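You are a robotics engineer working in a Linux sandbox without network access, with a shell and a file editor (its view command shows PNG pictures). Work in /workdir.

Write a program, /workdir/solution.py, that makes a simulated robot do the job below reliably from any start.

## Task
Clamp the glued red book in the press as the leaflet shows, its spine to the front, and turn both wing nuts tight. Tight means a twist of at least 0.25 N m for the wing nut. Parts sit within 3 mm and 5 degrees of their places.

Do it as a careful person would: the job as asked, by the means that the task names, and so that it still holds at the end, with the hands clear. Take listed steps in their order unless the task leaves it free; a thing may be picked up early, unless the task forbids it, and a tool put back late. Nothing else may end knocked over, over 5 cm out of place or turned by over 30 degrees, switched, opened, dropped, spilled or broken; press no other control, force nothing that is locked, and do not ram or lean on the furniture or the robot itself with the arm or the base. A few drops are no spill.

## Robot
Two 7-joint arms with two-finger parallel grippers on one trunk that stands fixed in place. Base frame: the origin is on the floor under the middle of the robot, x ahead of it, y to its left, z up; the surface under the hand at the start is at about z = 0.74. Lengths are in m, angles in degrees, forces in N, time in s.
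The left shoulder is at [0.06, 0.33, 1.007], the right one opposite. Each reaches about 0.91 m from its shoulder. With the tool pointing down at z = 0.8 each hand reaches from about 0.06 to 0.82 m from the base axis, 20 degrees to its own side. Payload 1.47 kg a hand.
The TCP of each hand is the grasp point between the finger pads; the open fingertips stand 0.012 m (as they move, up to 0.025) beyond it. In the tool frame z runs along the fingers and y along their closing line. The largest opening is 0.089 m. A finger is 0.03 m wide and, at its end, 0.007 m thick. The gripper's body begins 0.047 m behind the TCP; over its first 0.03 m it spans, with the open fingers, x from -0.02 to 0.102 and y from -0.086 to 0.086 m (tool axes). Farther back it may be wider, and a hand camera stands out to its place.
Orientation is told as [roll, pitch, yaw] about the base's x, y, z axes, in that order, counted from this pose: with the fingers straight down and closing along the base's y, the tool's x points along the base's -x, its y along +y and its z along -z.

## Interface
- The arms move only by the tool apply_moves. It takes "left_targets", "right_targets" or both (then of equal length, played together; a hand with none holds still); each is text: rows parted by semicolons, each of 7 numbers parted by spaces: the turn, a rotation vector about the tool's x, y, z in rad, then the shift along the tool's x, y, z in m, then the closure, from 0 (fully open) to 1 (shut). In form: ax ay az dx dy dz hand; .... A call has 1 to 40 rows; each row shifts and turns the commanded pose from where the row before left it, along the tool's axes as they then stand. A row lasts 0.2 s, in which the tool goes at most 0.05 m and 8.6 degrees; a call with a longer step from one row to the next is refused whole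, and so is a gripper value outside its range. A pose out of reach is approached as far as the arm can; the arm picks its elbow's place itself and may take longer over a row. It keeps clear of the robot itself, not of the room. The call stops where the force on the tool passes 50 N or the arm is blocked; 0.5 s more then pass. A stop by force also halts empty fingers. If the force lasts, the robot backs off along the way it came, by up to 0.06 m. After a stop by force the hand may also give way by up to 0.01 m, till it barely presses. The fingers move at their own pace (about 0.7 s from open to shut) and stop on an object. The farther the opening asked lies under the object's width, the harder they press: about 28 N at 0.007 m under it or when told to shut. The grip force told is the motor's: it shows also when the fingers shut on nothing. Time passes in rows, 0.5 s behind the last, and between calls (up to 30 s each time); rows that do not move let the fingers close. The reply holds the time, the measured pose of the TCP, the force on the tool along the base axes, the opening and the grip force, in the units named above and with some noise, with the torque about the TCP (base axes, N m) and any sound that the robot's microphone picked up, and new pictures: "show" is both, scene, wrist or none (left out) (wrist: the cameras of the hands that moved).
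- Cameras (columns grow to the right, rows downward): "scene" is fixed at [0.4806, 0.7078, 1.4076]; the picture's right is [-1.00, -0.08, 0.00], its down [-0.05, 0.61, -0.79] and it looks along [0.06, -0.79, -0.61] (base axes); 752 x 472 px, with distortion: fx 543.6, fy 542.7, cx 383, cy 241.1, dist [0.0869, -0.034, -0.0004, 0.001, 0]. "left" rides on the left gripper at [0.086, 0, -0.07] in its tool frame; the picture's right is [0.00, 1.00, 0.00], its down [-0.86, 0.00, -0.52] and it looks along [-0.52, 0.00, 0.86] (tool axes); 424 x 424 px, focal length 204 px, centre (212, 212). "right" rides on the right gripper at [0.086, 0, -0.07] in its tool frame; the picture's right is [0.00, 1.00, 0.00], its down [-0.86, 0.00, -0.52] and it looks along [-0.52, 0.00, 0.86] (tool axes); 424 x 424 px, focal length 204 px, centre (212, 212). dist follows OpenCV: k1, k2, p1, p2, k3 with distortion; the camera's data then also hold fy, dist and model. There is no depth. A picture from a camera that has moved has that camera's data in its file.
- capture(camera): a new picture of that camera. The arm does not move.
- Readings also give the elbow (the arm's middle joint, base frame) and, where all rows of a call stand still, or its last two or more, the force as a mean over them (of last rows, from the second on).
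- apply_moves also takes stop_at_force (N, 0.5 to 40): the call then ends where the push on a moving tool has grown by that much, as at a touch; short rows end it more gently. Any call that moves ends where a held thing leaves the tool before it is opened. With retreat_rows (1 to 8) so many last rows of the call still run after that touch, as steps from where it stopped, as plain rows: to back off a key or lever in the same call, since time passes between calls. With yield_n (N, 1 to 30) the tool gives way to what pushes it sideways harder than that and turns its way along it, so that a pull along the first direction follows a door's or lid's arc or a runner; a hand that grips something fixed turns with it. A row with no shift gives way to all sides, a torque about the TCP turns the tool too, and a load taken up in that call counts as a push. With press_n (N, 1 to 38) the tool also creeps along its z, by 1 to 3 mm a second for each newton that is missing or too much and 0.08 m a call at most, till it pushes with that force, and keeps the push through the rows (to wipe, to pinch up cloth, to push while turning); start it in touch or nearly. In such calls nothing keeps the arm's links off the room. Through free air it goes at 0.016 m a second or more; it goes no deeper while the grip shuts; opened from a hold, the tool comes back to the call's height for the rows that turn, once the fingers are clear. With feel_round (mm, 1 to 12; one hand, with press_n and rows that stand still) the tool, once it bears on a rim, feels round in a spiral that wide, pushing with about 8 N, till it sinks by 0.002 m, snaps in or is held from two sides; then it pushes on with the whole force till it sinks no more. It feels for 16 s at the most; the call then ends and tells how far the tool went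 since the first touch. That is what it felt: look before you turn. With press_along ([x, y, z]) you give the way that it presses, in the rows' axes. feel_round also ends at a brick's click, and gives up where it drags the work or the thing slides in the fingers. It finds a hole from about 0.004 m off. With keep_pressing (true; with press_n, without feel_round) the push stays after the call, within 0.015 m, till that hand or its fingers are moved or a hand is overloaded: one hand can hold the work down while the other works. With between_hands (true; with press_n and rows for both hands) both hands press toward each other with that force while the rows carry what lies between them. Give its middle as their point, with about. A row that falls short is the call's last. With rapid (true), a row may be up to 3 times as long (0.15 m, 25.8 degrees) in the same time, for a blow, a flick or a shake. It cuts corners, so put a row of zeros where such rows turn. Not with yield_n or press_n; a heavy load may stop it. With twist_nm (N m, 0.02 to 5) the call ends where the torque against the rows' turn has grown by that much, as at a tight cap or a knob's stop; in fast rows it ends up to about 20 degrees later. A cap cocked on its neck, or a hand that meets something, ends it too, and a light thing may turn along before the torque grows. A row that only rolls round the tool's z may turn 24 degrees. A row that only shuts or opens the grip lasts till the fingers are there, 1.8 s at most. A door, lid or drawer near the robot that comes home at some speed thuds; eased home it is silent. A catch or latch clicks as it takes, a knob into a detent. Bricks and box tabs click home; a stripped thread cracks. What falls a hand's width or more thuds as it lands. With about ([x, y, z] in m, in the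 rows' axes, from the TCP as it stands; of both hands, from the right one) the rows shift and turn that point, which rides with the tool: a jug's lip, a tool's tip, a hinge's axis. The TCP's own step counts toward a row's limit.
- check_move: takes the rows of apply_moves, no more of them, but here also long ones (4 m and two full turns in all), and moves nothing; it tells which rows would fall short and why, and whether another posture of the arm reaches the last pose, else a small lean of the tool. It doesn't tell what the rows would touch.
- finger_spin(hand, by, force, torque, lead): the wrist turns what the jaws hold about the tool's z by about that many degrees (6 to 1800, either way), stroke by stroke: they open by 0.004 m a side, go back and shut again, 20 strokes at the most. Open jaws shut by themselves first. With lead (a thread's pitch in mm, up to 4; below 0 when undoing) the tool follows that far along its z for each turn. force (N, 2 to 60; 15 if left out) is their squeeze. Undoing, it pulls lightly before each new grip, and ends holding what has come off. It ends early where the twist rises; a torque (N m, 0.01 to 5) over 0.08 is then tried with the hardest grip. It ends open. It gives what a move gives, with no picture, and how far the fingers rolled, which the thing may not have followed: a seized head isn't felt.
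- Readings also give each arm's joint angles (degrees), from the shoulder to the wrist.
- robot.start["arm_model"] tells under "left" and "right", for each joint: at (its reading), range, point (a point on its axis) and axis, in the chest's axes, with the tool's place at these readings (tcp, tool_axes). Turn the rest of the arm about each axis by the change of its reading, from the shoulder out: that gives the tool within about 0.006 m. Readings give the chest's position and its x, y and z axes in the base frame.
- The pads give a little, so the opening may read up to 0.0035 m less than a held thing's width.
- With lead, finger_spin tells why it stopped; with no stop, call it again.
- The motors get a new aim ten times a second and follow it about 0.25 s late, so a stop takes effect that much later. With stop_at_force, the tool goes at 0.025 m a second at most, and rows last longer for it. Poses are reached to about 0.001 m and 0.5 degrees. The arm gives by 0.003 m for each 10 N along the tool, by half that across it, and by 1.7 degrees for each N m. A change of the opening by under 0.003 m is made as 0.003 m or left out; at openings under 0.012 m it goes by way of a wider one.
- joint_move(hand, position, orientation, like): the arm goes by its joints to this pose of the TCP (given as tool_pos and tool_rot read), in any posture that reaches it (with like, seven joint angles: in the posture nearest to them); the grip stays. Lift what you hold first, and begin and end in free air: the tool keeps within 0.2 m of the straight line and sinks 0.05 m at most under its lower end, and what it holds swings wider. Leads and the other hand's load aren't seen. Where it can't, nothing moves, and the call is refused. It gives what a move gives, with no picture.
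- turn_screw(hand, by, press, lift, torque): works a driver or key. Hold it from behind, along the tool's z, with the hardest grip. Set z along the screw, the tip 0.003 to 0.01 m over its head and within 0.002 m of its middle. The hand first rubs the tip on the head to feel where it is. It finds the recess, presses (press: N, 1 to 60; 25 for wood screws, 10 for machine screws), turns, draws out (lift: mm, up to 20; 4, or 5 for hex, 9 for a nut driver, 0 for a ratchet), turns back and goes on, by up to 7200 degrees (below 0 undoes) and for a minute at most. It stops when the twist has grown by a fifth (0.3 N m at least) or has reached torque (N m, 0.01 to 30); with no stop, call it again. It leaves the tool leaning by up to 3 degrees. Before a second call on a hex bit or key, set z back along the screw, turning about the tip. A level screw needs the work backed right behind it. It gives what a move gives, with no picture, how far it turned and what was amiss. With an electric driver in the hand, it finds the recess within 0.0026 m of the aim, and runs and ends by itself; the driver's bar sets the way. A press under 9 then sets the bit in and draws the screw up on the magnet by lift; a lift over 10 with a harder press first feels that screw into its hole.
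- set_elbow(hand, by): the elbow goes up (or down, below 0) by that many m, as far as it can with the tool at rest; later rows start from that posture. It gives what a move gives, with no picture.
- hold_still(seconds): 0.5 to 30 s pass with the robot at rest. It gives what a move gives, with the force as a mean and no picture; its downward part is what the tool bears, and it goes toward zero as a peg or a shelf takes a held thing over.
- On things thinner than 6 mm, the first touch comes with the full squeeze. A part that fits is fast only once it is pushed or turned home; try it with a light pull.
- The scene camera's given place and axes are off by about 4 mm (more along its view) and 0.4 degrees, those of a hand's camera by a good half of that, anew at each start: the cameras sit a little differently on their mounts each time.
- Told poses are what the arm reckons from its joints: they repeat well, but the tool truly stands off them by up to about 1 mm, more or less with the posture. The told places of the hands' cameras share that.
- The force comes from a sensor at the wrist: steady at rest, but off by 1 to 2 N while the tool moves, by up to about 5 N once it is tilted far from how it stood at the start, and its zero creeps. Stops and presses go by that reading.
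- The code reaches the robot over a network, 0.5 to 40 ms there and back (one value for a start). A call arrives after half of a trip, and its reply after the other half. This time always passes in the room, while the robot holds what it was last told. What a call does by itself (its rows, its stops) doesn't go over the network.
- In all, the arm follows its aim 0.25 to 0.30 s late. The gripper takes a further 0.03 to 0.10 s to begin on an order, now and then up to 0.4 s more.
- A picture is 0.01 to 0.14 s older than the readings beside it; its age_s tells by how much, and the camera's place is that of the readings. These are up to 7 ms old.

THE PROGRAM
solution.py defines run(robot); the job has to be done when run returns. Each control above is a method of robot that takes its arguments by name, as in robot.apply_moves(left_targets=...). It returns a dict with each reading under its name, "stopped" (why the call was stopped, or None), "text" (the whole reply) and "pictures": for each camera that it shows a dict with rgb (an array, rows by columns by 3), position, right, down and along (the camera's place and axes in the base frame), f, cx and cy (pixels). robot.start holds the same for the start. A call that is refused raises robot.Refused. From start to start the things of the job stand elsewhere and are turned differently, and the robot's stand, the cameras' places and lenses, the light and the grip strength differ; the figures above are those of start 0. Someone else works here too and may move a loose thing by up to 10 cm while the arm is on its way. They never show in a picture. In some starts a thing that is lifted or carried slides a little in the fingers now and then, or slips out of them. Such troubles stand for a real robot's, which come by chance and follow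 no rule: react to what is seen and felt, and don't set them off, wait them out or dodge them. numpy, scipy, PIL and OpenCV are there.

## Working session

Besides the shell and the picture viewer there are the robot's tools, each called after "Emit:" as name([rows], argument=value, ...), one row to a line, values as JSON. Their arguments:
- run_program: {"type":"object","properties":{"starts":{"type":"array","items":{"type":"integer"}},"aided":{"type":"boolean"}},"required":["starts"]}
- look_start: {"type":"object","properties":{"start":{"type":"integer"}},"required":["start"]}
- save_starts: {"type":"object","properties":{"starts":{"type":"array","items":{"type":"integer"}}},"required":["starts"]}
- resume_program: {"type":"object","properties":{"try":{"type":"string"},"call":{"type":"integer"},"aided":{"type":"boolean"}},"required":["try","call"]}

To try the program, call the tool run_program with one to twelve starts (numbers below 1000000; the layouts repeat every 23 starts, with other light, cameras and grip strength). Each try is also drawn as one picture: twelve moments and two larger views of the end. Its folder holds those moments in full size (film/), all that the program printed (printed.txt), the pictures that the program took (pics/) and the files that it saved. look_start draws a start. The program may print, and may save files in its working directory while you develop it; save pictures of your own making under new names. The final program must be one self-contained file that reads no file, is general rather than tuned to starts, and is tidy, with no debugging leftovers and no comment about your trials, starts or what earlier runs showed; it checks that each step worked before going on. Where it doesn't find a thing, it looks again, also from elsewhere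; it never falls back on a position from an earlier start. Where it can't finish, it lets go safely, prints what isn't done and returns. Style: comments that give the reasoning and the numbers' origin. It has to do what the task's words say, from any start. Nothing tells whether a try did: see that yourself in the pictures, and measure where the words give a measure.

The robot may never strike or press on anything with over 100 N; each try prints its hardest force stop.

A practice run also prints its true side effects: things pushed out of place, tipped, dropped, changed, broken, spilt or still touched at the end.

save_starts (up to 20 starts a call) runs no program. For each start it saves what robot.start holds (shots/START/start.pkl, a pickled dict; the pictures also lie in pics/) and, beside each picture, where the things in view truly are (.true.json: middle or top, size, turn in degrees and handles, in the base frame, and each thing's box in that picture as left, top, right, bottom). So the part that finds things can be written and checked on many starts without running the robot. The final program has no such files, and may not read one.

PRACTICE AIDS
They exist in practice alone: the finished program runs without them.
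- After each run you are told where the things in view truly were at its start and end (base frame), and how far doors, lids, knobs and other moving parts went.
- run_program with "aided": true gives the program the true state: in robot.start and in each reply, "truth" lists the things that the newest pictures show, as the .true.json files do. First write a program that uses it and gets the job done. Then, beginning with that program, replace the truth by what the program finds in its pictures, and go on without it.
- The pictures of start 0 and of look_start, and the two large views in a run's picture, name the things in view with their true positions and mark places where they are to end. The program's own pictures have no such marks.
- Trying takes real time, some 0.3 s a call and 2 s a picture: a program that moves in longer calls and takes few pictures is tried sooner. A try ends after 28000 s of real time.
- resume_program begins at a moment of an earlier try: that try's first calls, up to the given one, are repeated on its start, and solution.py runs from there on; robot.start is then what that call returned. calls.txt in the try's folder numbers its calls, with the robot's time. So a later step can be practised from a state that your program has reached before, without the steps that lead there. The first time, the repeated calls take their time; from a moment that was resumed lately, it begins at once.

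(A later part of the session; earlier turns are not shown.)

```bash
cd /workdir; cat src/30_vision.py
```

```text
# ---------------------------------------------------------------------------- pictures

# Each material's hue (degrees), saturation and lightness, in logarithms against the grey mat.
TINTS = {'beech': ((-66, -41), (0.17, 0.58), (-0.55, 9)),
         'walnut': ((-44, -16), (0.15, 0.68), (-9, 0.12)),
         'red': ((-20, 15), (0.55, 9), (-9, 9)),
         'brass': ((-88, -60), (0.48, 9), (-9, 9)),
         'mat': ((-999, 999), (-9, 0.13), (-0.9, 9))}


class View:
    """A picture of a hand's camera, with the place it was taken from."""

    def __init__(self, picture, hand):
        axes = np.array([picture['right'], picture['down'], picture['along']]).T
        self.told = hand.base @ pose(np.array(picture['position']) * 1000, Rotation.from_matrix(axes).as_matrix())
        self.hand = hand
        self.gripper = Thing('hand', hand_shape(round(hand.width), False), hand.T)
        self.focal = picture['f']
        self.centre = np.array([picture['cx'], picture['cy']]) - 0.5
        self.rgb = cv2.GaussianBlur(picture['rgb'].astype(np.float32), (0, 0), 0.6)
        self.size = self.rgb.shape[0]
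        self.free = cv2.dilate(self.outline([self.gripper]), np.ones((5, 5), np.uint8)) == 0
        # Mat, floor and gripper are all grey, which undoes the camera's exposure and cast.
        log = np.log(self.rgb + 8)
        grey = log[(abs(log[..., 0] - log[..., 2] + 0.11) < 0.22) & (log[..., 1] > 4) & self.free]
        red, green, blue = np.moveaxis(log - (np.median(grey, 0) if len(grey) > 500 else (4.49, 4.57, 4.6)), 2, 0)
        self.colour = np.degrees(np.arctan2(blue - green, red - green)), np.hypot(blue - green, red - green), green
        self.maps = {}

    def likeness(self, stuff):
        """How much each pixel looks like a material, from 0 to 1."""
        if stuff not in self.maps:
            ramps = [np.clip(np.minimum(v - lo, hi - v) / soft + 0.5, 0, 1)
                     for v, (lo, hi), soft in zip(self.colour, TINTS[stuff], (7, 0.1, 0.3))]
            self.maps[stuff] = np.prod(ramps, axis=0).astype(np.float32)
        return self.maps[stuff]

    @property
    def camera(self):
        return self.told @ self.hand.mount

    def project(self, points):
        c = at(inv(self.camera), points)
        return c[:, :2] / np.maximum(c[:, 2:], 1) * self.focal + self.centre

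    def outline(self, things):
        """Mask of the pixels that these things cover."""
        mask = np.zeros((self.size, self.size), np.uint8)
        for thing in things:
            T = inv(self.camera) @ thing.T
            for solid in thing.shape.solids:
                ends = at(T, [e[:2] for e in solid.edges])
                ends = np.vstack([ends, ends[:, ::-1]])
                a, b = ends[ends[:, 0, 2] > 5].transpose(1, 0, 2)
                if len(a):
                    # Edges that pass the camera are cut off just before it.
                    cut = a + (b - a) * np.minimum(1, (a[:, 2:] - 5) / np.maximum(a[:, 2:] - b[:, 2:], 1e-9))
                    px = (cut[:, :2] / cut[:, 2:] * self.focal + self.centre) * 8
                    cv2.fillConvexPoly(mask, cv2.convexHull(px.round().astype(np.int32)), 1, shift=3)
        return mask

    def has_colour_of(self, thing):
        """Whether the thing's material shows where it should; a washer only mirrors what is round it."""
        stuff, covered = thing.shape.solids[0].stuff, (self.outline([thing]) > 0) & self.free
        return covered.any() and (stuff is None or self.likeness(stuff)[covered].mean() > 0.2)

    def edges_of(self, thing, others):
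        """The points of a thing's edges that should show, and which of them are on its outline."""
        shape, eye = thing.shape, self.camera[:3, 3]
        sight = unit(at(inv(thing.T), eye) - shape.points)
        a, b = (shape.face_a * sight).sum(1), (shape.face_b * sight).sum(1)
        rim = (a > 0) ^ (b > 0)
        # A crease beside a face seen edge on is too near the next edge to be told from it.
        index = np.flatnonzero(rim | shape.crease & (np.minimum(a, b) > 0.2))
        points = at(thing.T, shape.points[index])
        px = self.project(points).round().astype(int)
        ok = ((px > 5) & (px < self.size - 6)).all(1) & (at(inv(self.camera), points)[:, 2] > 25)
        ok[ok] = self.free[px[ok, 1], px[ok, 0]] | ~self.gripper.hides(points[ok], eye, 1)
        for other in {thing, *others}:
            ok[ok] = ~other.hides(points[ok], eye, -0.2)
        return index[ok], rim[index[ok]]

    def match(self, thing, index, rim, reach):
        """Look across each edge, up to reach pixels, for where it lies in the picture.

        Gives the points, the pixels they are off by, how those change as a point moves, and which were found.
        """
        shape, R = thing.shape, thing.T[:3, :3]
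        points = at(thing.T, shape.points[index])
        px = self.project(points)
        slope = np.stack([self.project(points + e * 0.01) - px for e in (X, Y, Z)], axis=2) / 0.01
        along = unit(np.einsum('nij,nj->ni', slope, shape.tangents[index] @ R.T))
        across = along[:, ::-1] * [1, -1]
        gain = np.einsum('ni,nij->nj', across, slope)
        outward = np.where((gain * ((shape.face_a + shape.face_b)[index] @ R.T)).sum(1) < 0, -1, 1)[:, None]
        across, gain = across * outward, gain * outward

        steps = np.arange(-reach - 2, reach + 2.01, 0.5)
        grid = (px[:, None, None] + steps[:, None, None] * across[:, None, None] +
                np.array([-1, 0, 1])[:, None] * along[:, None, None]).astype(np.float32).reshape(len(px), -1, 2)

        def profile(image):
            return cv2.remap(image, grid, None, cv2.INTER_CUBIC).reshape(len(px), len(steps), 3, -1).mean(2)

        rgb = profile(self.rgb)
        step = np.linalg.norm(rgb[:, 2:] - rgb[:, :-2], axis=2)
        before, here, after = step[:, 2:-4], step[:, 3:-3], step[:, 4:-2]
        contrast = here / (rgb[:, 4:-4].mean(2) + 40)
        score = np.sqrt(contrast) * np.exp(-0.5 * (steps[4:-4] / (0.6 * reach)) ** 2)
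        score *= (here > before) & (here >= after) & (contrast > 0.035)
        for stuff in TINTS.keys() & set(shape.stuff[index]):
            # On its outline the thing's own material should end.
            like = profile(self.likeness(stuff))[..., 0]
            chosen = rim & (shape.stuff[index] == stuff)
            score[chosen] *= np.exp(like[:, :-8] - like[:, 8:])[chosen]
        best = np.arange(len(px)), score.argmax(1)
        bend = np.minimum(before[best] - 2 * here[best] + after[best], -1e-6)
        miss = steps[4:-4][best[1]] + 0.25 * (before[best] - after[best]) / bend
        return points, miss, gain, score[best] > 0


def fit(views, free, others, reaches=(6, 4, 2.5, 2), hands=()):
    """Move things until their edges lie on those in the pictures; gives the share of each thing's that do.

    free tells for each thing how far it may be off: three shifts and three turns in its own axes.
    The mounts of the cameras of the given hands are fitted along with them.
    """
    things = list(free)
    start = [t.T for t in things] + [h.mount for h in hands]
    spread = np.concatenate([*free.values(), *[(2.5, 2.5, 5, 0.25, 0.25, 0.25)] * len(hands)])
    moved = np.zeros(len(spread))
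    for reach in reaches:
        rows, misses = [np.zeros((0, len(spread)))], [[]]
        owner, seen = [[]], np.zeros(len(things))
        for view, (i, thing) in itertools.product(views, enumerate(things)):
            index, rim = view.edges_of(thing, [*things, *others])
            seen[i] += len(index)
            if not len(index):
                continue
            points, miss, gain, found = view.match(thing, index, rim, reach)
            J = np.zeros((len(points), len(spread)))
            movers = [(i, thing.T, 1)] + [(len(things) + k, view.camera, -1) for k, h in enumerate(hands) if h is view.hand]
            for k, T, sign in movers:
                J[:, 6 * k:6 * k + 6] = sign * np.c_[gain @ T[:3, :3], np.radians(np.cross(points - T[:3, 3], gain)) @ T[:3, :3]]
            rows.append(J[found])
            misses.append(miss[found])
            owner.append(np.full(found.sum(), i))
        J, miss, owner = np.vstack(rows), np.concatenate(misses), np.concatenate(owner)
        change = np.zeros(len(spread))
        for _ in range(8):
            # Neighbouring points err alike, so each counts as if it were good to a pixel only.
            weight = 1 / (1 + ((miss - J @ change) / (reach / 5)) ** 2)
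            change = np.linalg.solve(J.T @ (J * weight[:, None]) + np.diag(spread ** -2.0),
                                     J.T @ (weight * miss) - moved / spread ** 2)
        moved += change
        poses = [T @ pose_of(m) for T, m in zip(start, moved.reshape(-1, 6))]
        for thing, T in zip(things, poses):
            thing.T = T
        for hand, T in zip(hands, poses[len(things):]):
            hand.mount = T
    close = abs(miss - J @ change) < 0.9
    return [(close & (owner == i)).sum() / (seen[i] + 4) for i in range(len(things))]


def search(view, shape, rest, xs, ys, others, yaws, count=3):
    """The likeliest poses, best first, of a shape that lies like rest anywhere in xs by ys.

    The picture is mapped onto a level plane through the thing. There a shift of the thing is
    nearly a shift of its outline, so one correlation tries all places of a tile for one yaw.
    """
    cell = 1.25 if shape.radius < 40 else 3.0
    eye, level = view.camera[:3, 3], at(rest, shape.middle)[2]
    half = int((shape.radius * 1.15 + 12) / cell)
    stuffs = TINTS.keys() & {s.stuff for s in shape.solids}
    like = np.max([view.likeness(s) for s in stuffs], axis=0) - 0.5 if stuffs else 0 * view.rgb[..., 0]
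    open_ = (view.free & (view.outline(others) == 0)).astype(np.float32)

    def template(middle, yaw):
        T = pose((*middle, 0), turn(Z, yaw)) @ rest

        def flat(points):
            d = at(T, points) - eye
            return (eye[:2] + d[:, :2] * (level - eye[2]) / d[:, 2:] - middle) / cell + half

        body = np.zeros((2 * half + 1,) * 2, np.uint8)
        for solid in shape.solids:
            cv2.fillConvexPoly(body, cv2.convexHull((flat(solid.corners) * 8).astype(np.int32)), 1, shift=3)
        border = cv2.dilate(body, None, iterations=4) - body
        sight = at(inv(T), eye) - shape.points
        a, b = (shape.face_a * sight).sum(1) > 0, (shape.face_b * sight).sum(1) > 0
        shows = (a ^ b) | (a & b & shape.crease)
        px = flat(shape.points[shows])
        way = unit(flat(shape.points[shows] + shape.tangents[shows]) - px) @ [1, 1j]
        lines = np.zeros(body.shape, complex)
        np.add.at(lines, tuple(np.clip(px.round().astype(int), 0, 2 * half).T[::-1]), -way ** 2 / len(px))
        return np.dstack([body / body.sum() - border / border.sum(), lines.real, lines.imag]).astype(np.float32)

    def tile(middle, span, yaws):
        slide = int(span / cell)
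        ticks = np.arange(-half - slide, half + slide + 1) * cell
        gx, gy = np.meshgrid(middle[0] + ticks, middle[1] + ticks)
        grid = view.project(np.c_[gx.ravel(), gy.ravel(), np.full(gx.size, level)])
        grid = grid.astype(np.float32).reshape(*gx.shape, 2)
        shown, tint, rgb = (cv2.remap(im, grid, None, cv2.INTER_LINEAR) for im in (open_, like, view.rgb))
        if (shown * (tint >= 0))[half:-half, half:-half].sum() < 10:
            return
        # Edges go in by twice their direction, so that it doesn't matter which side is the lighter.
        slope = sum((cv2.Sobel(c, -1, 1, 0) + 1j * cv2.Sobel(c, -1, 0, 1)) ** 2 for c in cv2.split(np.log(rgb + 40)))
        slope = slope / (abs(slope) + 0.25) * cv2.erode(shown, None)
        image = np.dstack([tint * shown, slope.real, slope.imag]).astype(np.float32)
        for yaw in yaws:
            score = cv2.matchTemplate(image, template(middle, yaw), cv2.TM_CCORR)
            for _ in range(count):
                _, top, _, spot = cv2.minMaxLoc(score)
                yield top, middle + (np.array(spot) - slide) * cell, yaw
                cv2.circle(score, spot, int(18 / cell), -1, -1)

    def best_of(found):
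        best = []
        for f in sorted(found, key=lambda f: -f[0]):
            if len(best) < count and all(np.linalg.norm(f[1] - b[1]) > 18 for b in best):
                best.append(f)
        return best

    middles = itertools.product(*[np.linspace(*r, 2 * int(np.ceil(np.ptp(r) / 100)) + 1)[1::2] for r in (xs, ys)])
    best = best_of(f for middle in middles for f in tile(np.array(middle), 50, yaws))
    # The outline of a tall thing changes across a tile, so each find is tried again in a tile of its own.
    for _ in range(2):
        best = best_of(best + [f for _, middle, _ in best for f in tile(middle, 18, yaws)])
    return [(score, pose((*middle, 0), turn(Z, yaw)) @ rest) for score, middle, yaw in best]
```

```bash
cd /workdir; cat src/40_arm.py src/50_bench.py
```

```text
# ---------------------------------------------------------------------------- an arm

DOWN = np.diag([-1.0, 1, -1])
# The wrist gets 649 mm from the shoulder. With the elbow quite straight the arm may bend the
# wrong way and stay so, hence a margin.
REACH = 644


class Trouble(Exception):
    """A step did not go as it should."""


def tool_axes(spin, lean=0, toward=0):
    """Fingers down, spun about the vertical, then leant so that they point toward a bearing."""
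    return turn(turn(Z, toward) @ Y, -lean) @ turn(Z, spin) @ DOWN


def swing_of(R):
    """The rotation vector that leans the fingers from straight down to where they point."""
    return unit(np.cross(-Z, R[:, 2])) * np.degrees(np.arccos(np.clip(-R[2, 2], -1, 1)))


def between(A, B, step, degrees):
    """Evenly spaced poses from A, left out, to B."""
    move = twist_of(inv(A) @ B)
    n = int(max(np.linalg.norm(move[:3]) / step, np.linalg.norm(move[3:]) / degrees)) + 1
    return [A @ pose_of(move * i / n) for i in range(1, n + 1)]


class Hand:
    def __init__(self, robot, side):
        self.robot, self.side, self.sign = robot, side, 1 if side == 'left' else -1
        self.shoulder = np.array(robot.start['chest position']) * 1000 + (60, self.sign * 330, 0)
        self.mount = np.eye(4)            # where the camera truly sits, from where it is told to
        self.base = np.eye(4)             # makes this arm's reckoning agree with the other's
        self.load = self.hold = None      # the thing in the fingers, and its pose in the tool frame
        self.gripped = 0                  # the opening at which the fingers met it
        self.read(robot.start)
        self.aim, self.opening = self.T, FULL_OPEN

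    def read(self, reply):
        def get(name):
            return np.array(reply[f'{self.side}_{name}'])

        axes = Rotation.from_euler('xyz', get('tool_rot'), degrees=True).as_matrix() @ DOWN
        self.T = self.base @ pose(get('tool_pos') * 1000, axes)
        self.width = float(get('gripper_width')) * 1000
        self.force, self.torque, self.joints = get('force'), get('wrist_torque'), get('joint angles')
        if self.load:
            self.load.T = self.T @ self.hold

    # What the arm can reach

    def azimuth(self, T):
        return bearing(T[:3, 3] - self.shoulder)

    def stretch(self, T):
        """Shoulder to wrist: the wrist lies 247 mm behind the TCP and 76 mm to the side."""
        d = T[:3, 3] - self.shoulder
        along = d @ T[:3, 2]
        return np.hypot(np.sqrt(max(d @ d - along ** 2, 0)) - 76, along - 247)

    def eased(self, T, pivot=None, axis=None, reach=REACH + 1.5):
        """The pose, leant away from the shoulder just as far as it takes to reach it."""
        if pivot is None:
            pivot = (T @ self.hold if self.load else T)[:3, 3]
        away = np.cross(T[:3, 2], T[:3, 3] - self.shoulder)
        axis = away if axis is None else axis * np.sign(axis @ away)
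        for degrees in np.arange(0, 60, 0.25):
            U = turned(T, pivot, axis, degrees)
            if self.stretch(U) <= reach:
                break
        return U

    def wind(self, T, near=180):
        """How far the last joint is wound up at a pose: it has about 20 to 340 degrees."""
        upright = Rotation.from_rotvec(-swing_of(T[:3, :3]), degrees=True).as_matrix() @ T[:3, :3]
        return near + wrap(self.sign * (bearing(-upright[:, 0]) - self.azimuth(T)) - near)

    def line(self, A, B):
        """Poses from A to B that spin the way round that the last joint allows."""
        ends = [np.r_[T[:3, 3], swing_of(T[:3, :3]), self.azimuth(T) + self.sign * self.wind(T, near)]
                for T, near in ((A, self.joints[6] + 180), (B, 180))]
        d = ends[1] - ends[0]
        n = int(max(np.linalg.norm(d[:3]) / 30, (np.linalg.norm(d[3:6]) + abs(d[6])) / 7)) + 1
        return [self.eased(pose(e[:3], Rotation.from_rotvec(e[3:6], degrees=True).as_matrix() @ tool_axes(e[6])))
                for e in np.linspace(*ends, n + 1)[1:]]

    # Moving

    def rows(self, poses):
        steps = [twist_of(inv(A) @ B) for A, B in zip([self.aim, *poses], poses)]
        return ';'.join(' '.join(f'{v:.6f}' for v in (*np.radians(s[3:]), *s[:3] / 1000, 1 - self.opening / FULL_OPEN))
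                        for s in steps)

    def play(self, poses, opening=None, **stop):
        """Go through the poses; tells whether the stop asked for came about."""
        self.opening = self.opening if opening is None else min(opening, FULL_OPEN)
        for i in range(0, len(poses), 40):
            part = poses[i:i + 40]
            if self.arrive(self.robot.apply_moves(**{f'{self.side}_targets': self.rows(part)}, **stop), part[-1], bool(stop)):
                return True
        return False

    def arrive(self, reply, T, may_stop=False):
        """Take in the reply to a move toward T; tells whether it was stopped."""
        self.read(reply)
        short = np.linalg.norm((self.T - T)[:3, 3]) > 6 or 'out of reach' in reply['text']
        # Rows add to the commanded pose, which a stop sets back to where the tool is.
        self.aim = self.T if reply['stopped'] or short else T
        if self.load and self.width < self.gripped - 4:
            lost, self.load, lost.T = self.load, None, None
            raise Trouble(f'the {lost.name} slipped out of the fingers')
        if (reply['stopped'] or short) and not (reply['stopped'] and may_stop):
            raise Trouble(f'the {self.side} arm did not get where it should')
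        return bool(reply['stopped'])

    def straight(self, A, B, step=20):
        return [self.eased(T) for T in between(A, B, step, 6)]

    def move(self, T, step=20, **more):
        return self.play(self.straight(self.aim, T, step), **more)

    def feel(self, T, force):
        """Go toward a pose until the hand meets something; tells whether it did."""
        return self.move(T, 2.5, stop_at_force=force)

    def settle(self, T, within):
        """Go to a pose nearby, finely. The joints stick by chance within a millimetre, so come at it anew till it is met."""
        aim = T
        for _ in range(6):
            self.play(self.straight(self.aim, shifted(aim, (-2, 2, 3)), 10) + [shifted(aim, (-2, -2, 3))] * 2 + [aim] * 2)
            off = (T - self.T)[:3, 3]
            if np.linalg.norm(off[:2]) < within:
                break
            aim = shifted(aim, off / 3)

    def grip(self, opening):
        self.play([self.aim], opening)

    def roll(self, degrees, advance=0, **stop):
        """Turn about the fingers' own axis, which may go in longer rows than other turns."""
        shares = np.linspace(0, 1, int(abs(degrees) / 20) + 2)[1:]
        return self.play([self.aim @ pose(Z * advance * s, turn(Z, degrees * s)) for s in shares], **stop)

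    def swing(self, T):
        """Go by the joints to a pose in free air, elbow up and wrist unflipped. Long runs of rows would flip it."""
        told = inv(self.base) @ T
        angles = Rotation.from_matrix(told[:3, :3] @ DOWN).as_euler('xyz', degrees=True)
        wrist = [110, 0, 50, self.wind(T) - 180]
        for shoulder in ([15 - self.sign * self.azimuth(T), 10, -15], self.joints[:3]):
            with contextlib.suppress(self.robot.Refused):
                reply = self.robot.joint_move(hand=self.side, position=(told[:3, 3] / 1000).tolist(),
                                              orientation=angles.tolist(), like=[float(q) for q in (*shoulder, *wrist)])
                return self.arrive(reply, T)
        self.play(self.line(self.aim, T))

    def rest(self):
        self.read(self.robot.hold_still(seconds=0.5))

    def look(self):
        self.rest()
        return View(self.robot.capture(camera=self.side)['pictures'][self.side], self)


# ---------------------------------------------------------------------------- knowing the bench

# How far a thing may be off from where it is thought to be, as shifts and turns in its own axes.
RESTING = (8, 8, 0.2, 0.1, 0.1, 8)
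IN_LOCATORS = (1.5, 1.5, 0.1, 0.03, 0.03, 0.7)
IN_FINGERS = (0.6, 4, 1.5, 1.5, 0.5, 0.5)
# A thing counts as seen where this share of its edges is.
SEEN = 0.55

# The fence may also lie on its face.
FLAT = pose((-16, 0, 4), turn(Y, 90))
# Places of the TCP over the bed's frame for the left hand, with spin, lean and its bearing. The first
# three see the bed from three sides, which tells the camera's mount; the others see the hand's side.
LOOKOUTS = [((-90, 120, 205), 60, 20, -70), ((-70, 0, 205), 160, 35, -15), ((-70, -60, 210), 250, 15, 60),
            ((-150, 290, 205), 180, 25, 0), ((-110, 380, 205), 90, 25, -90)]
MORE_LOOKOUTS = [((-190, 90, 205), 150, 25, -30), ((-40, 300, 210), 170, 30, -10), ((-150, 430, 205), 200, 25, 20)]


class Bench:
    """Where things are, and how a hand gets about among them."""

    def __init__(self, robot):
        self.robot = robot
        self.left, self.right = self.hands = Hand(robot, 'left'), Hand(robot, 'right')
        self.kit, self.bed = Thing('mat', KIT), Thing('bed', BED)
        self.book, self.board = Thing('book', BOOK), Thing('pressing board', BOARD)
        self.bar, self.fence = Thing('cross bar', BAR), Thing('fence', FENCE)
        self.washers = [Thing('washer', WASHER) for _ in SIDES]
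        self.nuts = [Thing('wing nut', NUT) for _ in SIDES]
        self.parts = [self.book, self.board, self.bar, self.fence, *self.nuts, *self.washers]
        self.seats = {}                   # the parts that are in the press, in the bed's frame
        self.out = set(self.hands)        # the hands that are not parked

    def things(self, *but):
        return [t for t in (self.kit, self.bed, *self.parts) if t.T is not None and t not in but]

    def hand_for(self, part):
        """The kit has fence, book and board on the left, the rest on the right."""
        return self.left if part in (self.fence, self.book, self.board) else self.right

    def on_bed(self, T):
        return inv(self.bed.T) @ T

    # Getting about

    def clear(self, T, opening, margin, but=()):
        """Whether a hand at this pose keeps a margin from everything."""
        body = Thing('hand', hand_shape(round(opening)), T)
        return not any(body.touches(other, margin) for other in (Thing('room', ROOM, self.kit.T), *self.things(*but)))

    def travel(self, hand, goal, opening=None):
        """Bring a hand to a pose, with the other one out of its way."""
        for other in self.out - {hand}:
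            self.park(other)
        self.out.add(hand)
        self.cross(hand, goal, opening)

    def cross(self, hand, goal, opening=None):
        """Up, across and down. A move by the joints may sag 50 mm, so it starts that far over the rods."""
        body = hand_shape(round(hand.width)).corners
        if hand.load:
            body = np.vstack([body, at(hand.hold, hand.load.shape.corners)])
        hang = -min((body @ T[2, :3]).min() for T in [hand.aim, *hand.line(hand.aim, goal)])
        level = self.kit.place[2] + ROD_TOP + 52 + hang
        A, B = (shifted(T, Z * max(0, level - T[2, 3])) for T in (hand.aim, goal))
        if A[2, 3] > hand.aim[2, 3] + 5:
            hand.move(A)
        hand.swing(hand.eased(B))
        if B[2, 3] > goal[2, 3] + 1 or opening not in (None, hand.opening):
            hand.move(goal, opening=opening)

    def park(self, hand):
        """Aside of the kit and high, where the other arm has the whole bench to itself."""
        self.cross(hand, pose(hand.shoulder + (320, hand.sign * 120, 20), tool_axes(hand.sign * 90)))
        self.out.discard(hand)

    def look_from(self, hand, lookout):
        (x, y, z), spin, lean, toward = lookout
        self.travel(hand, pose(at(self.kit.T, (x, hand.sign * y, z)), tool_axes(hand.sign * spin, lean, hand.sign * toward)),
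                    FULL_OPEN)
        return hand.look()

    # Finding things

    def survey(self):
        """Find the press, calibrate both cameras on it, and find the parts."""
        self.kit.T = self.guess_press()
        self.park(self.left)
        taken = {}
        for hand in (self.right, self.left):
            views = taken[hand] = [self.look_from(hand, lookout) for lookout in LOOKOUTS]
            T = self.calibrate(hand, views)
            if self.bed.T is None:
                self.kit.T = self.bed.T = T
            else:
                hand.base = self.kit.T @ inv(T)
                hand.T, hand.aim = hand.base @ hand.T, hand.base @ hand.aim
                for view in views:
                    view.told, view.gripper.T = hand.base @ view.told, hand.base @ view.gripper.T
        for part in self.parts:
            hand = self.hand_for(part)
            ys = sorted((hand.sign * 480, hand.sign * -60))
            if not any(self.spot(part, taken[hand][i], (-280, 110), ys, taken[hand]) for i in (3, 4, 0, 1)):
                self.find(part)

    def guess_press(self):
        """The bed roughly: in the first pictures, else from higher up. The mat lies on the table at 740."""
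        views = [View(self.robot.start['pictures'][hand.side], hand) for hand in self.hands]
        for hand in (*self.hands, None):
            found = [f for view in views
                     for f in search(view, BED, pose((0, 0, 740 + MAT_THICK)), (480, 880), (-300, 300), [], range(-18, 19, 6), 1)]
            score, T = max(found, key=lambda f: f[0], default=(0, None))
            if score > 0.45:
                return T
            if hand:
                hand.swing(pose((430, hand.sign * 200, 1120), tool_axes(hand.sign * 20, 15)))
                views = [hand.look()]
        raise Trouble('the press is not in sight')

    def calibrate(self, hand, views):
        """Fit the camera's mount so that all views agree on one pose of bed and mat; gives that pose."""
        x, y, z = self.kit.place
        guesses = [f for view in views[:3]
                   for f in search(view, BED, pose((0, 0, z)), (x - 100, x + 100), (y - 100, y + 100), [], range(-18, 19, 3), 2)]
        for _, T in sorted(guesses, key=lambda f: -f[0]):
            station, hand.mount = Thing('station', STATION, T), np.eye(4)
            share, = fit(views, {station: (20, 20, 2, 0.05, 0.05, 5)}, self.things(self.kit, self.bed),
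                         (12, 8, 5, 3, 2, 2), [hand])
            if share > 0.65:
                return station.T
        raise Trouble(f'the {hand.side} camera does not make out the press')

    def levels(self, part):
        """The tops that a part may rest on: height and extent in the bed's frame."""
        stack = BOARD_TOP if self.board in self.seats else BOOK_TOP if self.book in self.seats else BED_TOP
        tops = [(0, MAT_X, MAT_Y), (-MAT_THICK, (-300, 150), (-520, 520)), (stack, (-60, 70), (-125, 125))]
        return tops + [(STRIP_TOP, (-80, -34), (-335, -205))] * (part.shape is WASHER)

    def spot(self, part, view, xs, ys, views=None):
        """Search a picture for a part within xs by ys of the bed's frame; tells whether it is there."""
        others = self.things(part)
        yaws = [0] if part.shape is WASHER else np.arange(-90, 90, np.clip(600 // part.shape.radius, 5, 15))
        best = 0
        for (level, top_x, top_y), rest in itertools.product(self.levels(part), [np.eye(4)] + [FLAT] * (part is self.fence)):
            low, high = np.maximum([xs[0], ys[0]], [top_x[0], top_y[0]]), np.minimum([xs[1], ys[1]], [top_x[1], top_y[1]])
            if (high - low < 10).any():
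                continue
            area = at(self.kit.T, [(x, y, level) for x, y in rectangle(*np.c_[low, high])])
            masks = [t for t in others if t is not self.kit and t.T[2, 3] + t.shape.high[2] > area[0, 2] + 5 and
                     not (t is self.bed and level > STRIP_TOP)]
            for score, T in search(view, part.shape, shifted(rest, Z * area[:, 2].mean()),
                                   *np.c_[area.min(0), area.max(0)][:2], masks, yaws):
                trial = Thing(part.name, part.shape, T)
                if score < 0.3:
                    break
                share, = fit(views or [view], {trial: self.resting(trial)}, others, (9, 6, 4, 2.5, 2))
                x, y, _ = at(inv(self.kit.T) @ trial.T, part.shape.middle)
                if level < 0 and MAT_X[0] + 3 < x < MAT_X[1] and MAT_Y[0] + 3 < y < MAT_Y[1] - 3:
                    continue
                if (share > SEEN and share + score / 4 > best and view.has_colour_of(trial) and
                        not any(trial.touches(t, -3) or t.shape is part.shape and np.linalg.norm(t.place - trial.place) < 18
                                for t in others)):
                    best, part.T = share + score / 4, trial.T
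        return best > 0

    @staticmethod
    def resting(part):
        """RESTING for a part whichever of its faces is down."""
        return np.abs(np.reshape(RESTING, (2, 3)) @ np.eye(3)[np.argsort(abs(part.T[2, :3]), kind='stable')]).ravel()

    def follow(self, part, view):
        """Refine a part's pose in a picture, or search that for it; tells whether it is seen."""
        last, part.T = part.T, None
        trial = Thing(part.name, part.shape, last)
        if fit([view], {trial: self.resting(trial)}, self.things())[0] > SEEN:
            part.T = trial.T
            return True
        x, y, _ = (inv(self.kit.T) @ last)[:3, 3]
        return self.spot(part, view, (x - 130, x + 130), (y - 130, y + 130))

    def find(self, part):
        """Look for a part all over the bench, from one lookout after another."""
        part.T = None
        hands = sorted(self.hands, key=lambda hand: hand is not self.hand_for(part))
        for hand, lookout in itertools.product(hands, LOOKOUTS[3:] + LOOKOUTS[:2] + MORE_LOOKOUTS):
            if self.spot(part, self.look_from(hand, lookout), (-300, 150), (-520, 520)):
                return
        raise Trouble(f'the {part.name} is nowhere to be seen')

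    def watch_press(self, view):
        """Take the bed's pose anew: it has play, and each posture of an arm reckons a little differently."""
        fit([view], {self.bed: IN_LOCATORS}, self.things(self.bed), (4, 2.5, 2))
        for part, seat in self.seats.items():
            part.T = self.bed.T @ seat
```

```bash
cd /workdir; cat src/60_job.py; cat dbg.py build.sh res.sh lg.sh
```

```text
# ---------------------------------------------------------------------------- taking and placing

def pinch(width, corner, lean, toward):
    """The tool, camera on top, with the lowest corners of its fingers either side of a point."""
    axes = tool_axes(toward + 180, lean, toward)
    return pose(corner - axes @ (-HALF_FINGER, 0, tip_beyond(width)), axes)


def angle_between(A, B):
    return np.linalg.norm(twist_of(inv(A) @ B)[3:])


class Fitter(Bench):
    """Takes parts up and sets them down by sight and touch."""

    def holding(self, hand, part, T, grip, reach=REACH - 2):
        """The tool's pose for a part at T. Out of reach, a long part is pitched about its length."""
        return hand.eased(T @ grip, T[:3, 3], T[:3, 1] if part.shape.radius > 40 else None, reach)

    def plan(self, hand, part, width, grips, over, seat, pitch):
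        """The best grip that can be taken where the part lies and brought to its seat, and an opening."""
        yaws = range(0, 360, 10 if part.shape is WASHER else 180)
        options = []
        for grip, cost in grips:
            there = self.holding(hand, part, over, grip)
            pitched = angle_between(there, over @ grip)
            for yaw in yaws if pitched <= pitch else ():
                lying = part.T @ pose(axes=turn(Z, yaw))
                here = self.holding(hand, part, lying, grip)
                skew, wound = angle_between(here, lying @ grip), abs(hand.wind(here) - 180)
                if skew <= 15 and wound < 140:
                    options += [(cost + 2 * pitched + 3 * skew + wound / 40 + 60 / play, grip, lying, here,
                                 shifted(there, (seat - over)[:3, 3]), width + play) for play in (24, 10)]
        for _, grip, lying, here, there, opening in sorted(options, key=lambda o: o[0]):
            # The fingers come within 1.5 mm of what the part rests on, so the check is made a little higher.
            here, there = shifted(here, Z * 4), shifted(there, Z * 4)
            if self.clear(here, opening, 3.5) and self.clear(here, width, 2, [part]) and self.clear(there, width + 10, 2, [part]):
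                part.T = lying
                return grip, opening
        raise Trouble(f'the {part.name} lies where the hand cannot take it')

    def take(self, hand, part, width, plan):
        """Look at the part from above, go down round it, look again, and grip it."""
        for _ in range(5):
            if part.T is None:
                self.find(part)
            grip, opening = plan()
            planned = part.T

            def stayed():
                return (self.follow(part, hand.look()) and np.linalg.norm(part.place - planned[:3, 3]) < 5 and
                        angle_between(part.T, planned) < 12)

            self.travel(hand, shifted(self.holding(hand, part, part.T, grip), Z * 60), opening)
            if not stayed():
                continue
            goal = self.holding(hand, part, part.T, grip)
            if hand.move(goal, 5, stop_at_force=7):
                # A touch this late is only the mat under the fingertips.
                if hand.T[2, 3] > goal[2, 3] + 2.5:
                    continue
                hand.move(shifted(hand.T, Z * 1.5))
            if not stayed():
                continue
            goal = self.holding(hand, part, part.T, grip)
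            if np.linalg.norm((goal - hand.T)[:2, 3]) > 1.2:
                hand.settle(shifted(goal, Z * (hand.aim[2, 3] - goal[2, 3])), 1)
            hand.grip(0)
            if abs(hand.width - width) < 4:
                # The pads centre the part and square it; the other ways it stays as it lay.
                off = twist_of(inv(hand.T) @ part.T @ grip) * (1, 0, 1, 0, 1, 0)
                hand.load, hand.hold, hand.gripped = part, pose_of(off) @ inv(grip), hand.width
                self.origin = part.T
                return
            hand.grip(opening)
        raise Trouble(f'the {part.name} could not be gripped')

    def watch_load(self, hand):
        """See the press and the load in one picture, so that the camera's errors cancel."""
        view, part = hand.look(), hand.load
        self.watch_press(view)
        share, = fit([view], {part: IN_FINGERS}, self.things())
        if share < SEEN:
            raise Trouble(f'the {part.name} is not where it should be in the fingers')
        hand.hold = inv(hand.T) @ part.T

    def present(self, hand, seat, within):
        """Carry the load to a pose in the bed's frame, and trim it by sight."""
        def goal():
            return self.holding(hand, hand.load, self.bed.T @ seat, inv(hand.hold))

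        self.travel(hand, goal())
        for _ in range(3):
            self.watch_load(hand)
            off = np.linalg.norm((goal() - hand.T)[:3, 3])
            hand.settle(goal(), within)
            if off < 4:
                break

    def lower(self, hand, height, force=4):
        """Lower the load till it bears, at most to a little under a height; gives the height reached."""
        hand.feel(shifted(hand.aim, Z * (height - 3 - self.on_bed(hand.load.T)[2, 3])), force)
        return self.on_bed(hand.load.T)[2, 3]

    def let_go(self, hand, rise=45):
        hand.load = None
        hand.grip(hand.width + 12)
        hand.move(shifted(hand.aim, Z * rise))

    def confirm(self, hand, part, seat):
        """See that a part sits at its place, well within the 3 mm and 5 degrees allowed."""
        view, part.T = hand.look(), self.bed.T @ seat
        self.watch_press(view)
        part.T = self.bed.T @ seat
        share, = fit([view], {part: self.resting(part)}, self.things())
        off = twist_of(inv(seat) @ self.on_bed(part.T))
        if share < SEEN or np.linalg.norm(off[:3]) > 2.5 or np.linalg.norm(off[3:]) > 3:
            raise Trouble(f'the {part.name} is not at its place')
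        self.seats[part] = self.on_bed(part.T)

    def bring_long(self, part, width, height, seat, lift, pitch):
        """Take fence, board or bar from its own end of the bench and hold it over its seat."""
        hand = self.hand_for(part)
        if not hand.load:
            grips = [(pinch(width, np.array([0, hand.sign * (offset + 15 * np.cos(np.radians(2 * lean))), height]),
                            lean, -hand.sign * 90), offset / 8 + abs(lean - 30) / 4)
                     for lean in (30, 38, 45, 20, 10) for offset in (0, 20, 40, 60) if offset < part.shape.high[1] / 2]
            self.take(hand, part, width, lambda: self.plan(hand, part, width, grips, self.bed.T @ shifted(seat, Z * lift),
                                                           self.bed.T @ seat, pitch))
        self.present(hand, shifted(seat, Z * lift), 0.35 if part is self.bar else 0.7)
        return hand

    def bring_round(self, part, width, height, side, seat_height):
        """Take a washer or nut and hold it over a rod."""
        hand = self.hand_for(part)
        heading = hand.azimuth(self.bed.T @ pose((0, side * ROD_Y, 0))) - bearing(self.bed.T[:3, 0])
        over = pose((0, side * ROD_Y, ROD_TOP + 4), turn(Z, heading - 90))
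        if not hand.load:
            grips = [(pinch(width, Z * height, lean, 90), abs(lean - 40) / 4) for lean in (40, 45, 50, 55, 35)]
            self.take(hand, part, width, lambda: self.plan(hand, part, width, grips, self.bed.T @ over,
                                                           self.bed.T @ shifted(over, Z * (seat_height - ROD_TOP - 4)), 0.1))
        self.present(hand, over @ pose((0, -35, 4)), 1)
        hand.settle(self.holding(hand, part, self.bed.T @ over, inv(hand.hold)), 0.35)
        return hand, over


# ---------------------------------------------------------------------------- the leaflet's steps

class Job(Fitter):

    def __init__(self, robot):
        super().__init__(robot)
        self.down, self.tight = set(), False

    def to_do(self):
        """The steps that are not done, in the leaflet's order."""
        steps = [('fence in its slot', self.fit_fence, self.fence in self.seats),
                 ('book on the bed', self.lay_book, self.book in self.seats),
                 ('pressing board on the book', self.lay_board, self.board in self.seats),
                 ('cross bar on the rods', self.fit_bar, self.bar in self.seats)]
        for what, step, parts, done in (('washer on its rod', self.fit_washer, self.washers, self.seats),
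                                        ('wing nut on its rod', self.start_nut, self.nuts, self.seats),
                                        ('wing nut run down', self.run_down, self.nuts, self.down)):
            steps += [(f'{side} {what}', functools.partial(step, i), parts[i] in done) for i, side in enumerate(('left', 'right'))]
        steps.append(('wing nuts tight', self.tighten, self.tight))
        return [(name, step) for name, step, done in steps if not done]

    def fit_fence(self):
        seat = pose((SLOT_X, 0, SLOT_FLOOR))
        hand = self.bring_long(self.fence, 8, 15, seat, 12 + 6, 10)
        if self.lower(hand, SLOT_FLOOR) > BED_TOP - 3:
            raise Trouble('the fence missed its slot')
        self.let_go(hand)
        self.confirm(hand, self.fence, seat)

    def lay_book(self):
        hand, book = self.left, self.book
        seat = pose((SLOT_X - 4, 0, BED_TOP + 12), turn(Y, -90))
        grip = pinch(24, np.array([0, 0, 86]), 25, -90)
        for slope in (20, 25, 30, 35, 40):
            tilted = turned(shifted(seat, X * (30 - seat[0, 3])), (30, 0, BED_TOP), Y, slope)
            axes = (tilted @ grip)[:3, :3]

            def fingertip(opening, x, z):
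                corner = (-HALF_FINGER, -opening / 2 * np.sign(axes[2, 1]), tip_beyond(opening))
                return self.bed.T @ pose((x, 0, z) - axes @ corner, axes)

            low = BED_TOP - 3 - 13 * np.tan(np.radians(slope))
            if all(self.clear(fingertip(50, x, low), 50, 3, [book]) for x in (-62, -75, -90)):
                break
        else:
            raise Trouble('there is no room for the hand in front of the press')
        if not hand.load:
            self.take(hand, book, 24, lambda: (grip, 48))
        self.present(hand, shifted(tilted, Z * 10), 0.7)
        self.lower(hand, tilted[2, 3], 3)
        hand.load = None
        hand.grip(34)
        hand.move(fingertip(50, -62, low), 3, opening=50)
        hand.move(fingertip(50, -90, low))
        hand.move(fingertip(0, -90, BED_TOP + 12), opening=0)
        hand.feel(fingertip(0, seat[0, 3] - BOOK_WIDE, BED_TOP + 12), 6)
        hand.move(shifted(hand.aim, X * -15))
        book.T = self.bed.T @ seat
        self.travel(hand, self.bed.T @ pose((10, 30, 160), tool_axes(90, 30, -90)), FULL_OPEN)
        self.confirm(hand, book, seat)
        self.confirm(hand, self.fence, self.seats[self.fence])

    def lay_board(self):
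        seat = pose((0.5, 0, BOOK_TOP))
        hand = self.bring_long(self.board, 35.5, 12, seat, 8, 8)
        self.lower(hand, BOOK_TOP)
        self.let_go(hand)
        self.confirm(hand, self.board, seat)

    def fit_bar(self):
        seat = pose((0, 0, BOARD_TOP))
        hand = self.bring_long(self.bar, 38, 3, seat, ROD_TOP + 4 - BOARD_TOP, 2)
        self.lower(hand, BOARD_TOP)
        self.let_go(hand)
        self.confirm(hand, self.bar, seat)

    def fit_washer(self, index):
        washer, side = self.washers[index], SIDES[index]
        hand, over = self.bring_round(washer, 30, -5.5, side, BAR_TOP + 5.5)
        self.lower(hand, BAR_TOP + 5.5, 3)
        if at(self.on_bed(hand.T), (-HALF_FINGER, 0, tip_beyond(30)))[2] > BAR_TOP + 2.5:
            raise Trouble('the washer missed its rod')
        self.let_go(hand, 25)
        self.confirm(hand, washer, shifted(over, Z * (BAR_TOP - over[2, 3])))

    def start_nut(self, index):
        nut, side = self.nuts[index], SIDES[index]
        hand, over = self.bring_round(nut, 20.8, 1.5, side, ROD_TOP - 1.2)
        self.lower(hand, ROD_TOP - 1.2, 3)
        if not hand.feel(shifted(hand.aim, Z * 4), 3):
            raise Trouble('the nut did not catch the thread')
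        self.let_go(hand, 35)
        self.confirm(hand, nut, shifted(over, Z * (ROD_TOP - 1.2 - over[2, 3])))

    # Turning the nuts

    def over_nut(self, hand, nut, spin, width, gap):
        """The tool upright round a nut, or leant just enough to reach it, its tips a gap over the washer's side."""
        middle = at(nut.T, Z * 10)
        axes = hand.eased(pose(middle + Z * 18, tool_axes(spin)), middle, reach=REACH - 2)[:3, :3]
        dip = 17 * np.linalg.norm(axes[:2, 2])
        return pose(middle + axes[:, 2] * (10 - gap - dip - tip_beyond(width)), axes)

    def hand_at(self, nut):
        """The hand that is out already, if it reaches the nut upright; else the nearer one."""
        T = pose(nut.place + Z * 30, DOWN)
        return min(self.hands, key=lambda hand: max(hand.stretch(T), REACH - 2) - 0.01 * (hand in self.out))

    def screw(self, nut, degrees):
        """Book-keeping: a nut has been turned clockwise."""
        self.seats[nut] = self.seats[nut] @ pose(-Z * PITCH * degrees / 360, turn(Z, -degrees))
        nut.T = self.bed.T @ self.seats[nut]

    def watch_nut(self, hand, nut):
        """Go over a nut and see how its wings stand and how far down it is."""
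        above = self.over_nut(hand, nut, hand.azimuth(nut.T) + 180, 66, 40)
        self.travel(hand, above, 66)
        view = hand.look()
        self.watch_press(view)
        trials = [Thing(nut.name, NUT, nut.T @ pose(axes=turn(Z, yaw))) for yaw in range(0, 180, 20)]
        shares = [fit([view], {trial: (0.3, 0.3, 3, 0.1, 0.1, 15)}, self.things(nut))[0] for trial in trials]
        if max(shares) < SEEN:
            del self.seats[nut]
            nut.T = None
            raise Trouble('a wing nut has come off its rod')
        nut.T = trials[np.argmax(shares)].T
        self.seats[nut] = self.on_bed(nut.T)

    def run_down(self, index):
        nut = self.nuts[index]
        hand = self.hand_at(nut)
        left = 1750
        self.watch_nut(hand, nut)
        end = hand.azimuth(nut.T) + 180 - 95
        first = True
        while left > 5:
            start = end + 110 + wrap(bearing(nut.T[:3, 1]) - 27 - end - 110, 180)
            degrees = min(start - end - 10, left)
            T = self.over_nut(hand, nut, start, 28, 5)
            if first:
                hand.play(hand.line(hand.aim, shifted(T, Z * 35)))
                if hand.move(T, 5, stop_at_force=7):
                    raise Trouble('the fingers met something beside a nut')
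            else:
                hand.roll(-(start - spin))
            first = False
            hand.grip(28)
            met = hand.roll(degrees + 10, PITCH * degrees / 360, twist_nm=0.3)
            hand.grip(66)
            spin = start - degrees - 10
            self.screw(nut, degrees)
            left -= degrees
            if met:
                break
        self.down.add(nut)

    def twist_nut(self, nut):
        """Tighten a nut in short strokes with the fingers shut on its hub; gives how far it turned."""
        hand = self.hand_at(nut)
        self.watch_nut(hand, nut)
        middle, total = hand.azimuth(nut.T) + 180, 0
        for stroke in range(12):
            spin = middle + 35 + wrap(bearing(nut.T[:3, 1]) - 15 - middle - 35, 180)
            T = turned(self.over_nut(hand, nut, spin - 35, 20.8, 3), nut.place, Z, 35)
            if stroke == 0:
                hand.play(hand.line(hand.aim, shifted(T, Z * 35)))
                if hand.move(T, 5, stop_at_force=7):
                    raise Trouble('the fingers met something beside a nut')
            else:
                hand.play(hand.line(hand.aim, T))
            hand.settle(T, 0.5)
            slack = hand.torque[2]
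            hand.grip(0)
            if abs(hand.width - 20.8) > 4:
                hand.grip(66)
                raise Trouble('the fingers did not close on the hub of a nut')
            begun, aim = hand.T, hand.aim
            hand.play([hand.eased(shifted(turned(aim, nut.place, Z, -a), -Z * PITCH * a / 360)) for a in np.arange(3, 73, 3)], twist_nm=0.45)
            degrees = max(0, angle_between(begun, hand.T) - 9)
            hand.rest()
            torque = abs(hand.torque[2] - slack)
            print('stroke', degrees, torque)
            hand.grip(66)
            self.screw(nut, degrees)
            total += degrees
            if torque > 0.38:
                return total
        raise Trouble('a wing nut does not get tight')

    def tighten(self):
        for n, nut in zip(range(8), itertools.cycle(self.nuts[::-1])):
            if self.twist_nut(nut) < 25 and n > 0:
                self.tight = True
                return
        raise Trouble('the wing nuts do not stay tight')


def run(robot):
    job = Job(robot)
    job.survey()
    while job.to_do():
        job.to_do()[0][1]()
    for hand in set(job.out):
        job.park(hand)


# ======== DEBUG (not part of the final program)
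import sys, traceback, time, pickle
np.set_printoptions(suppress=True, precision=1, linewidth=200)
_L = open('log.txt', 'w'); _S = dict(n=0, job=None, truth={}, t=0)
def log(*a): print(*a, file=_L, flush=True)
def _where(skip=2):
    out = []; f = sys._getframe(skip)
    while f and f.f_code.co_name != 'run':
        if not f.f_code.co_name.startswith(('_', '<')): out.append(f.f_code.co_name)
        f = f.f_back
    return '/'.join(out[::-1])
class _Robot:
    def __init__(s, r): s.r = r; s.start = r.start; s.Refused = r.Refused
    def __getattr__(s, name):
        def call(**k):
            _S['n'] += 1
            r = getattr(s.r, name)(**k)
            if r.get('truth'): _S['truth'] = r['truth']
            if name in ('apply_moves', 'joint_move'):
                side = k.get('hand') or ('left' if 'left_targets' in k else 'right'); job = _S['job']
                p = np.array(r[side + '_tool_pos']) * 1000 - (job.kit.place if job and job.kit.T is not None else 0)
                extra = [l[:170] for l in r['text'].split('\n') if l and not l.startswith(('time_s', 'left_', 'right_', 'chest', 'left joints allow', 'right joints allow'))]
                log(f"{_S['n']:3d} {r['time_s']:5.0f}s {_where()[-42:]:42s} {side[0]} {p} w{r[side+'_gripper_width']*1000:.1f} F{np.array(r[side+'_force'])} Tz{r[side+'_wrist_torque'][2]:.2f} q{np.array(r[side+'_joint angles']).round().astype(int)}", *extra)
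            return r
        return call
_init = Bench.__init__
def _i(s, r): _S['job'] = s; _init(s, r)
Bench.__init__ = _i
_look = Hand.look
def _lk(s):
    v = _look(s); v.n = _S['n']; v.truth = _S['truth']; return v
Hand.look = _lk
_vi = View.__init__
def _v(s, p, h): _vi(s, p, h); s.raw = p['rgb']; s.n = 0; s.truth = []
View.__init__ = _v
_NAMES = {'fence': 'fence strip', 'book': 'glued book', 'bed': 'book press bed'}
def _overlay(v, things, name):
    k = 2; im = cv2.resize(v.raw, None, fx=k, fy=k, interpolation=cv2.INTER_CUBIC)
    for t in things:
        i, _ = v.edges_of(t, things)
        for u in v.project(at(t.T, t.shape.points[i])): cv2.circle(im, tuple(((u + .5) * k - .5).round().astype(int)), 1, (0, 255, 0), -1)
    cv2.imwrite(name, im[::-1, ::-1, ::-1], [cv2.IMWRITE_JPEG_QUALITY, 88])
_fit = fit
def fit(views, free, others, reaches=(6, 4, 2.5, 2), hands=()):
    before = [t.T for t in free]; r = _fit(views, free, others, reaches, hands); w = _where(); job = _S['job']
    if 'spot' not in w and job.bed.T is not None:
        for t, T0, sh in zip(free, before, r):
            mid = at(t.T, t.shape.middle); tr = [u for u in views[0].truth or [] if u['name'] == _NAMES.get(t.name, t.name)]
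            u = min(tr, key=lambda u: np.linalg.norm(np.array(u['centre']) * 1000 - mid), default=None)
            log(f"    fit@{views[0].n} {w[-24:]} {t.name} share {sh:.2f} moved {twist_of(inv(T0) @ t.T)} onbed {twist_of(inv(job.bed.T) @ t.T)}",
                f"est-true {mid - np.array(u['centre']) * 1000} tilt {u.get('tilt')} yaw {u.get('yaw')}" if u else '')
        if len(views) == 1 and 'watch_press' not in w: _overlay(views[0], list({*free, *others}), f'o{views[0].n:03d}.jpg')
    return r
_ti = Trouble.__init__
def _t(s, *a): _ti(s, *a); log('!!! TROUBLE', _where(), *a)
Trouble.__init__ = _t
_todo = Job.to_do
def _td(s):
    idx = lambda p: s.parts.index(p)
    st = dict(T=[t.T for t in (s.kit, s.bed, *s.parts)], seats={idx(p): T for p, T in s.seats.items()}, out=[h.side for h in s.out], down=[idx(p) for p in s.down],
              hands=[dict(mount=h.mount, base=h.base, aim=h.aim, opening=h.opening, hold=h.hold, gripped=h.gripped, load=h.load and idx(h.load)) for h in s.hands])
    r = _todo(s)
    if _S.get('last') != _S['n']:
        _S['last'] = _S['n']; pickle.dump(st, open(f"s{_S['n']:03d}.pkl", 'wb')); log('=== STEP', _S['n'], r[0][0] if r else 'end')
    return r
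Job.to_do = _td
def _restore(s):
    st = pickle.loads(_STATE)
    for t, T in zip((s.kit, s.bed, *s.parts), st['T']): t.T = T
    s.seats = {s.parts[i]: T for i, T in st['seats'].items()}; s.out = {h for h in s.hands if h.side in st['out']}; s.down = {s.parts[i] for i in st['down']}
    for h, d in zip(s.hands, st['hands']):
        h.__dict__.update(d); h.load = None if d['load'] is None else s.parts[d['load']]
        h.rest(); _S['n'] = _N + (h.sign < 0) + 1
_run = run
def run(robot):
    t0 = time.process_time()
    try: _run(_Robot(robot))
    except Exception: log(traceback.format_exc()); print(traceback.format_exc()[-300:])
    log('cpu', time.process_time() - t0)
#!/bin/bash
cd /workdir
cat src/[0-9]*.py > solution.py
for f in "$@"; do cat $f >> solution.py; done
#!/bin/bash
# res.sh RUN CALL : build a solution that goes on from that saved step
cd /workdir; ./build.sh dbg.py
python3 - <<P >> solution.py
import glob
b=open(glob.glob('runs/$1*/s%03d.pkl'%$2)[0],'rb').read()
print('_STATE =',repr(b));print('_N = $2');print('Job.survey = _restore')
P
#!/bin/bash
# lg.sh RUN [from-pattern] [n]
sed -n "/${2:-fit_fence}/,\$p" runs/$1*/log.txt | sed 's/; the commanded pose now.*//; s/(left hand): //; s/(right hand): //; s/the force on the tool changed by as much as was asked/FORCE/; s/\/move\/play//; s/\/play//; s/  */ /g' | cut -c1-${W:-260} | head -${3:-200}
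```

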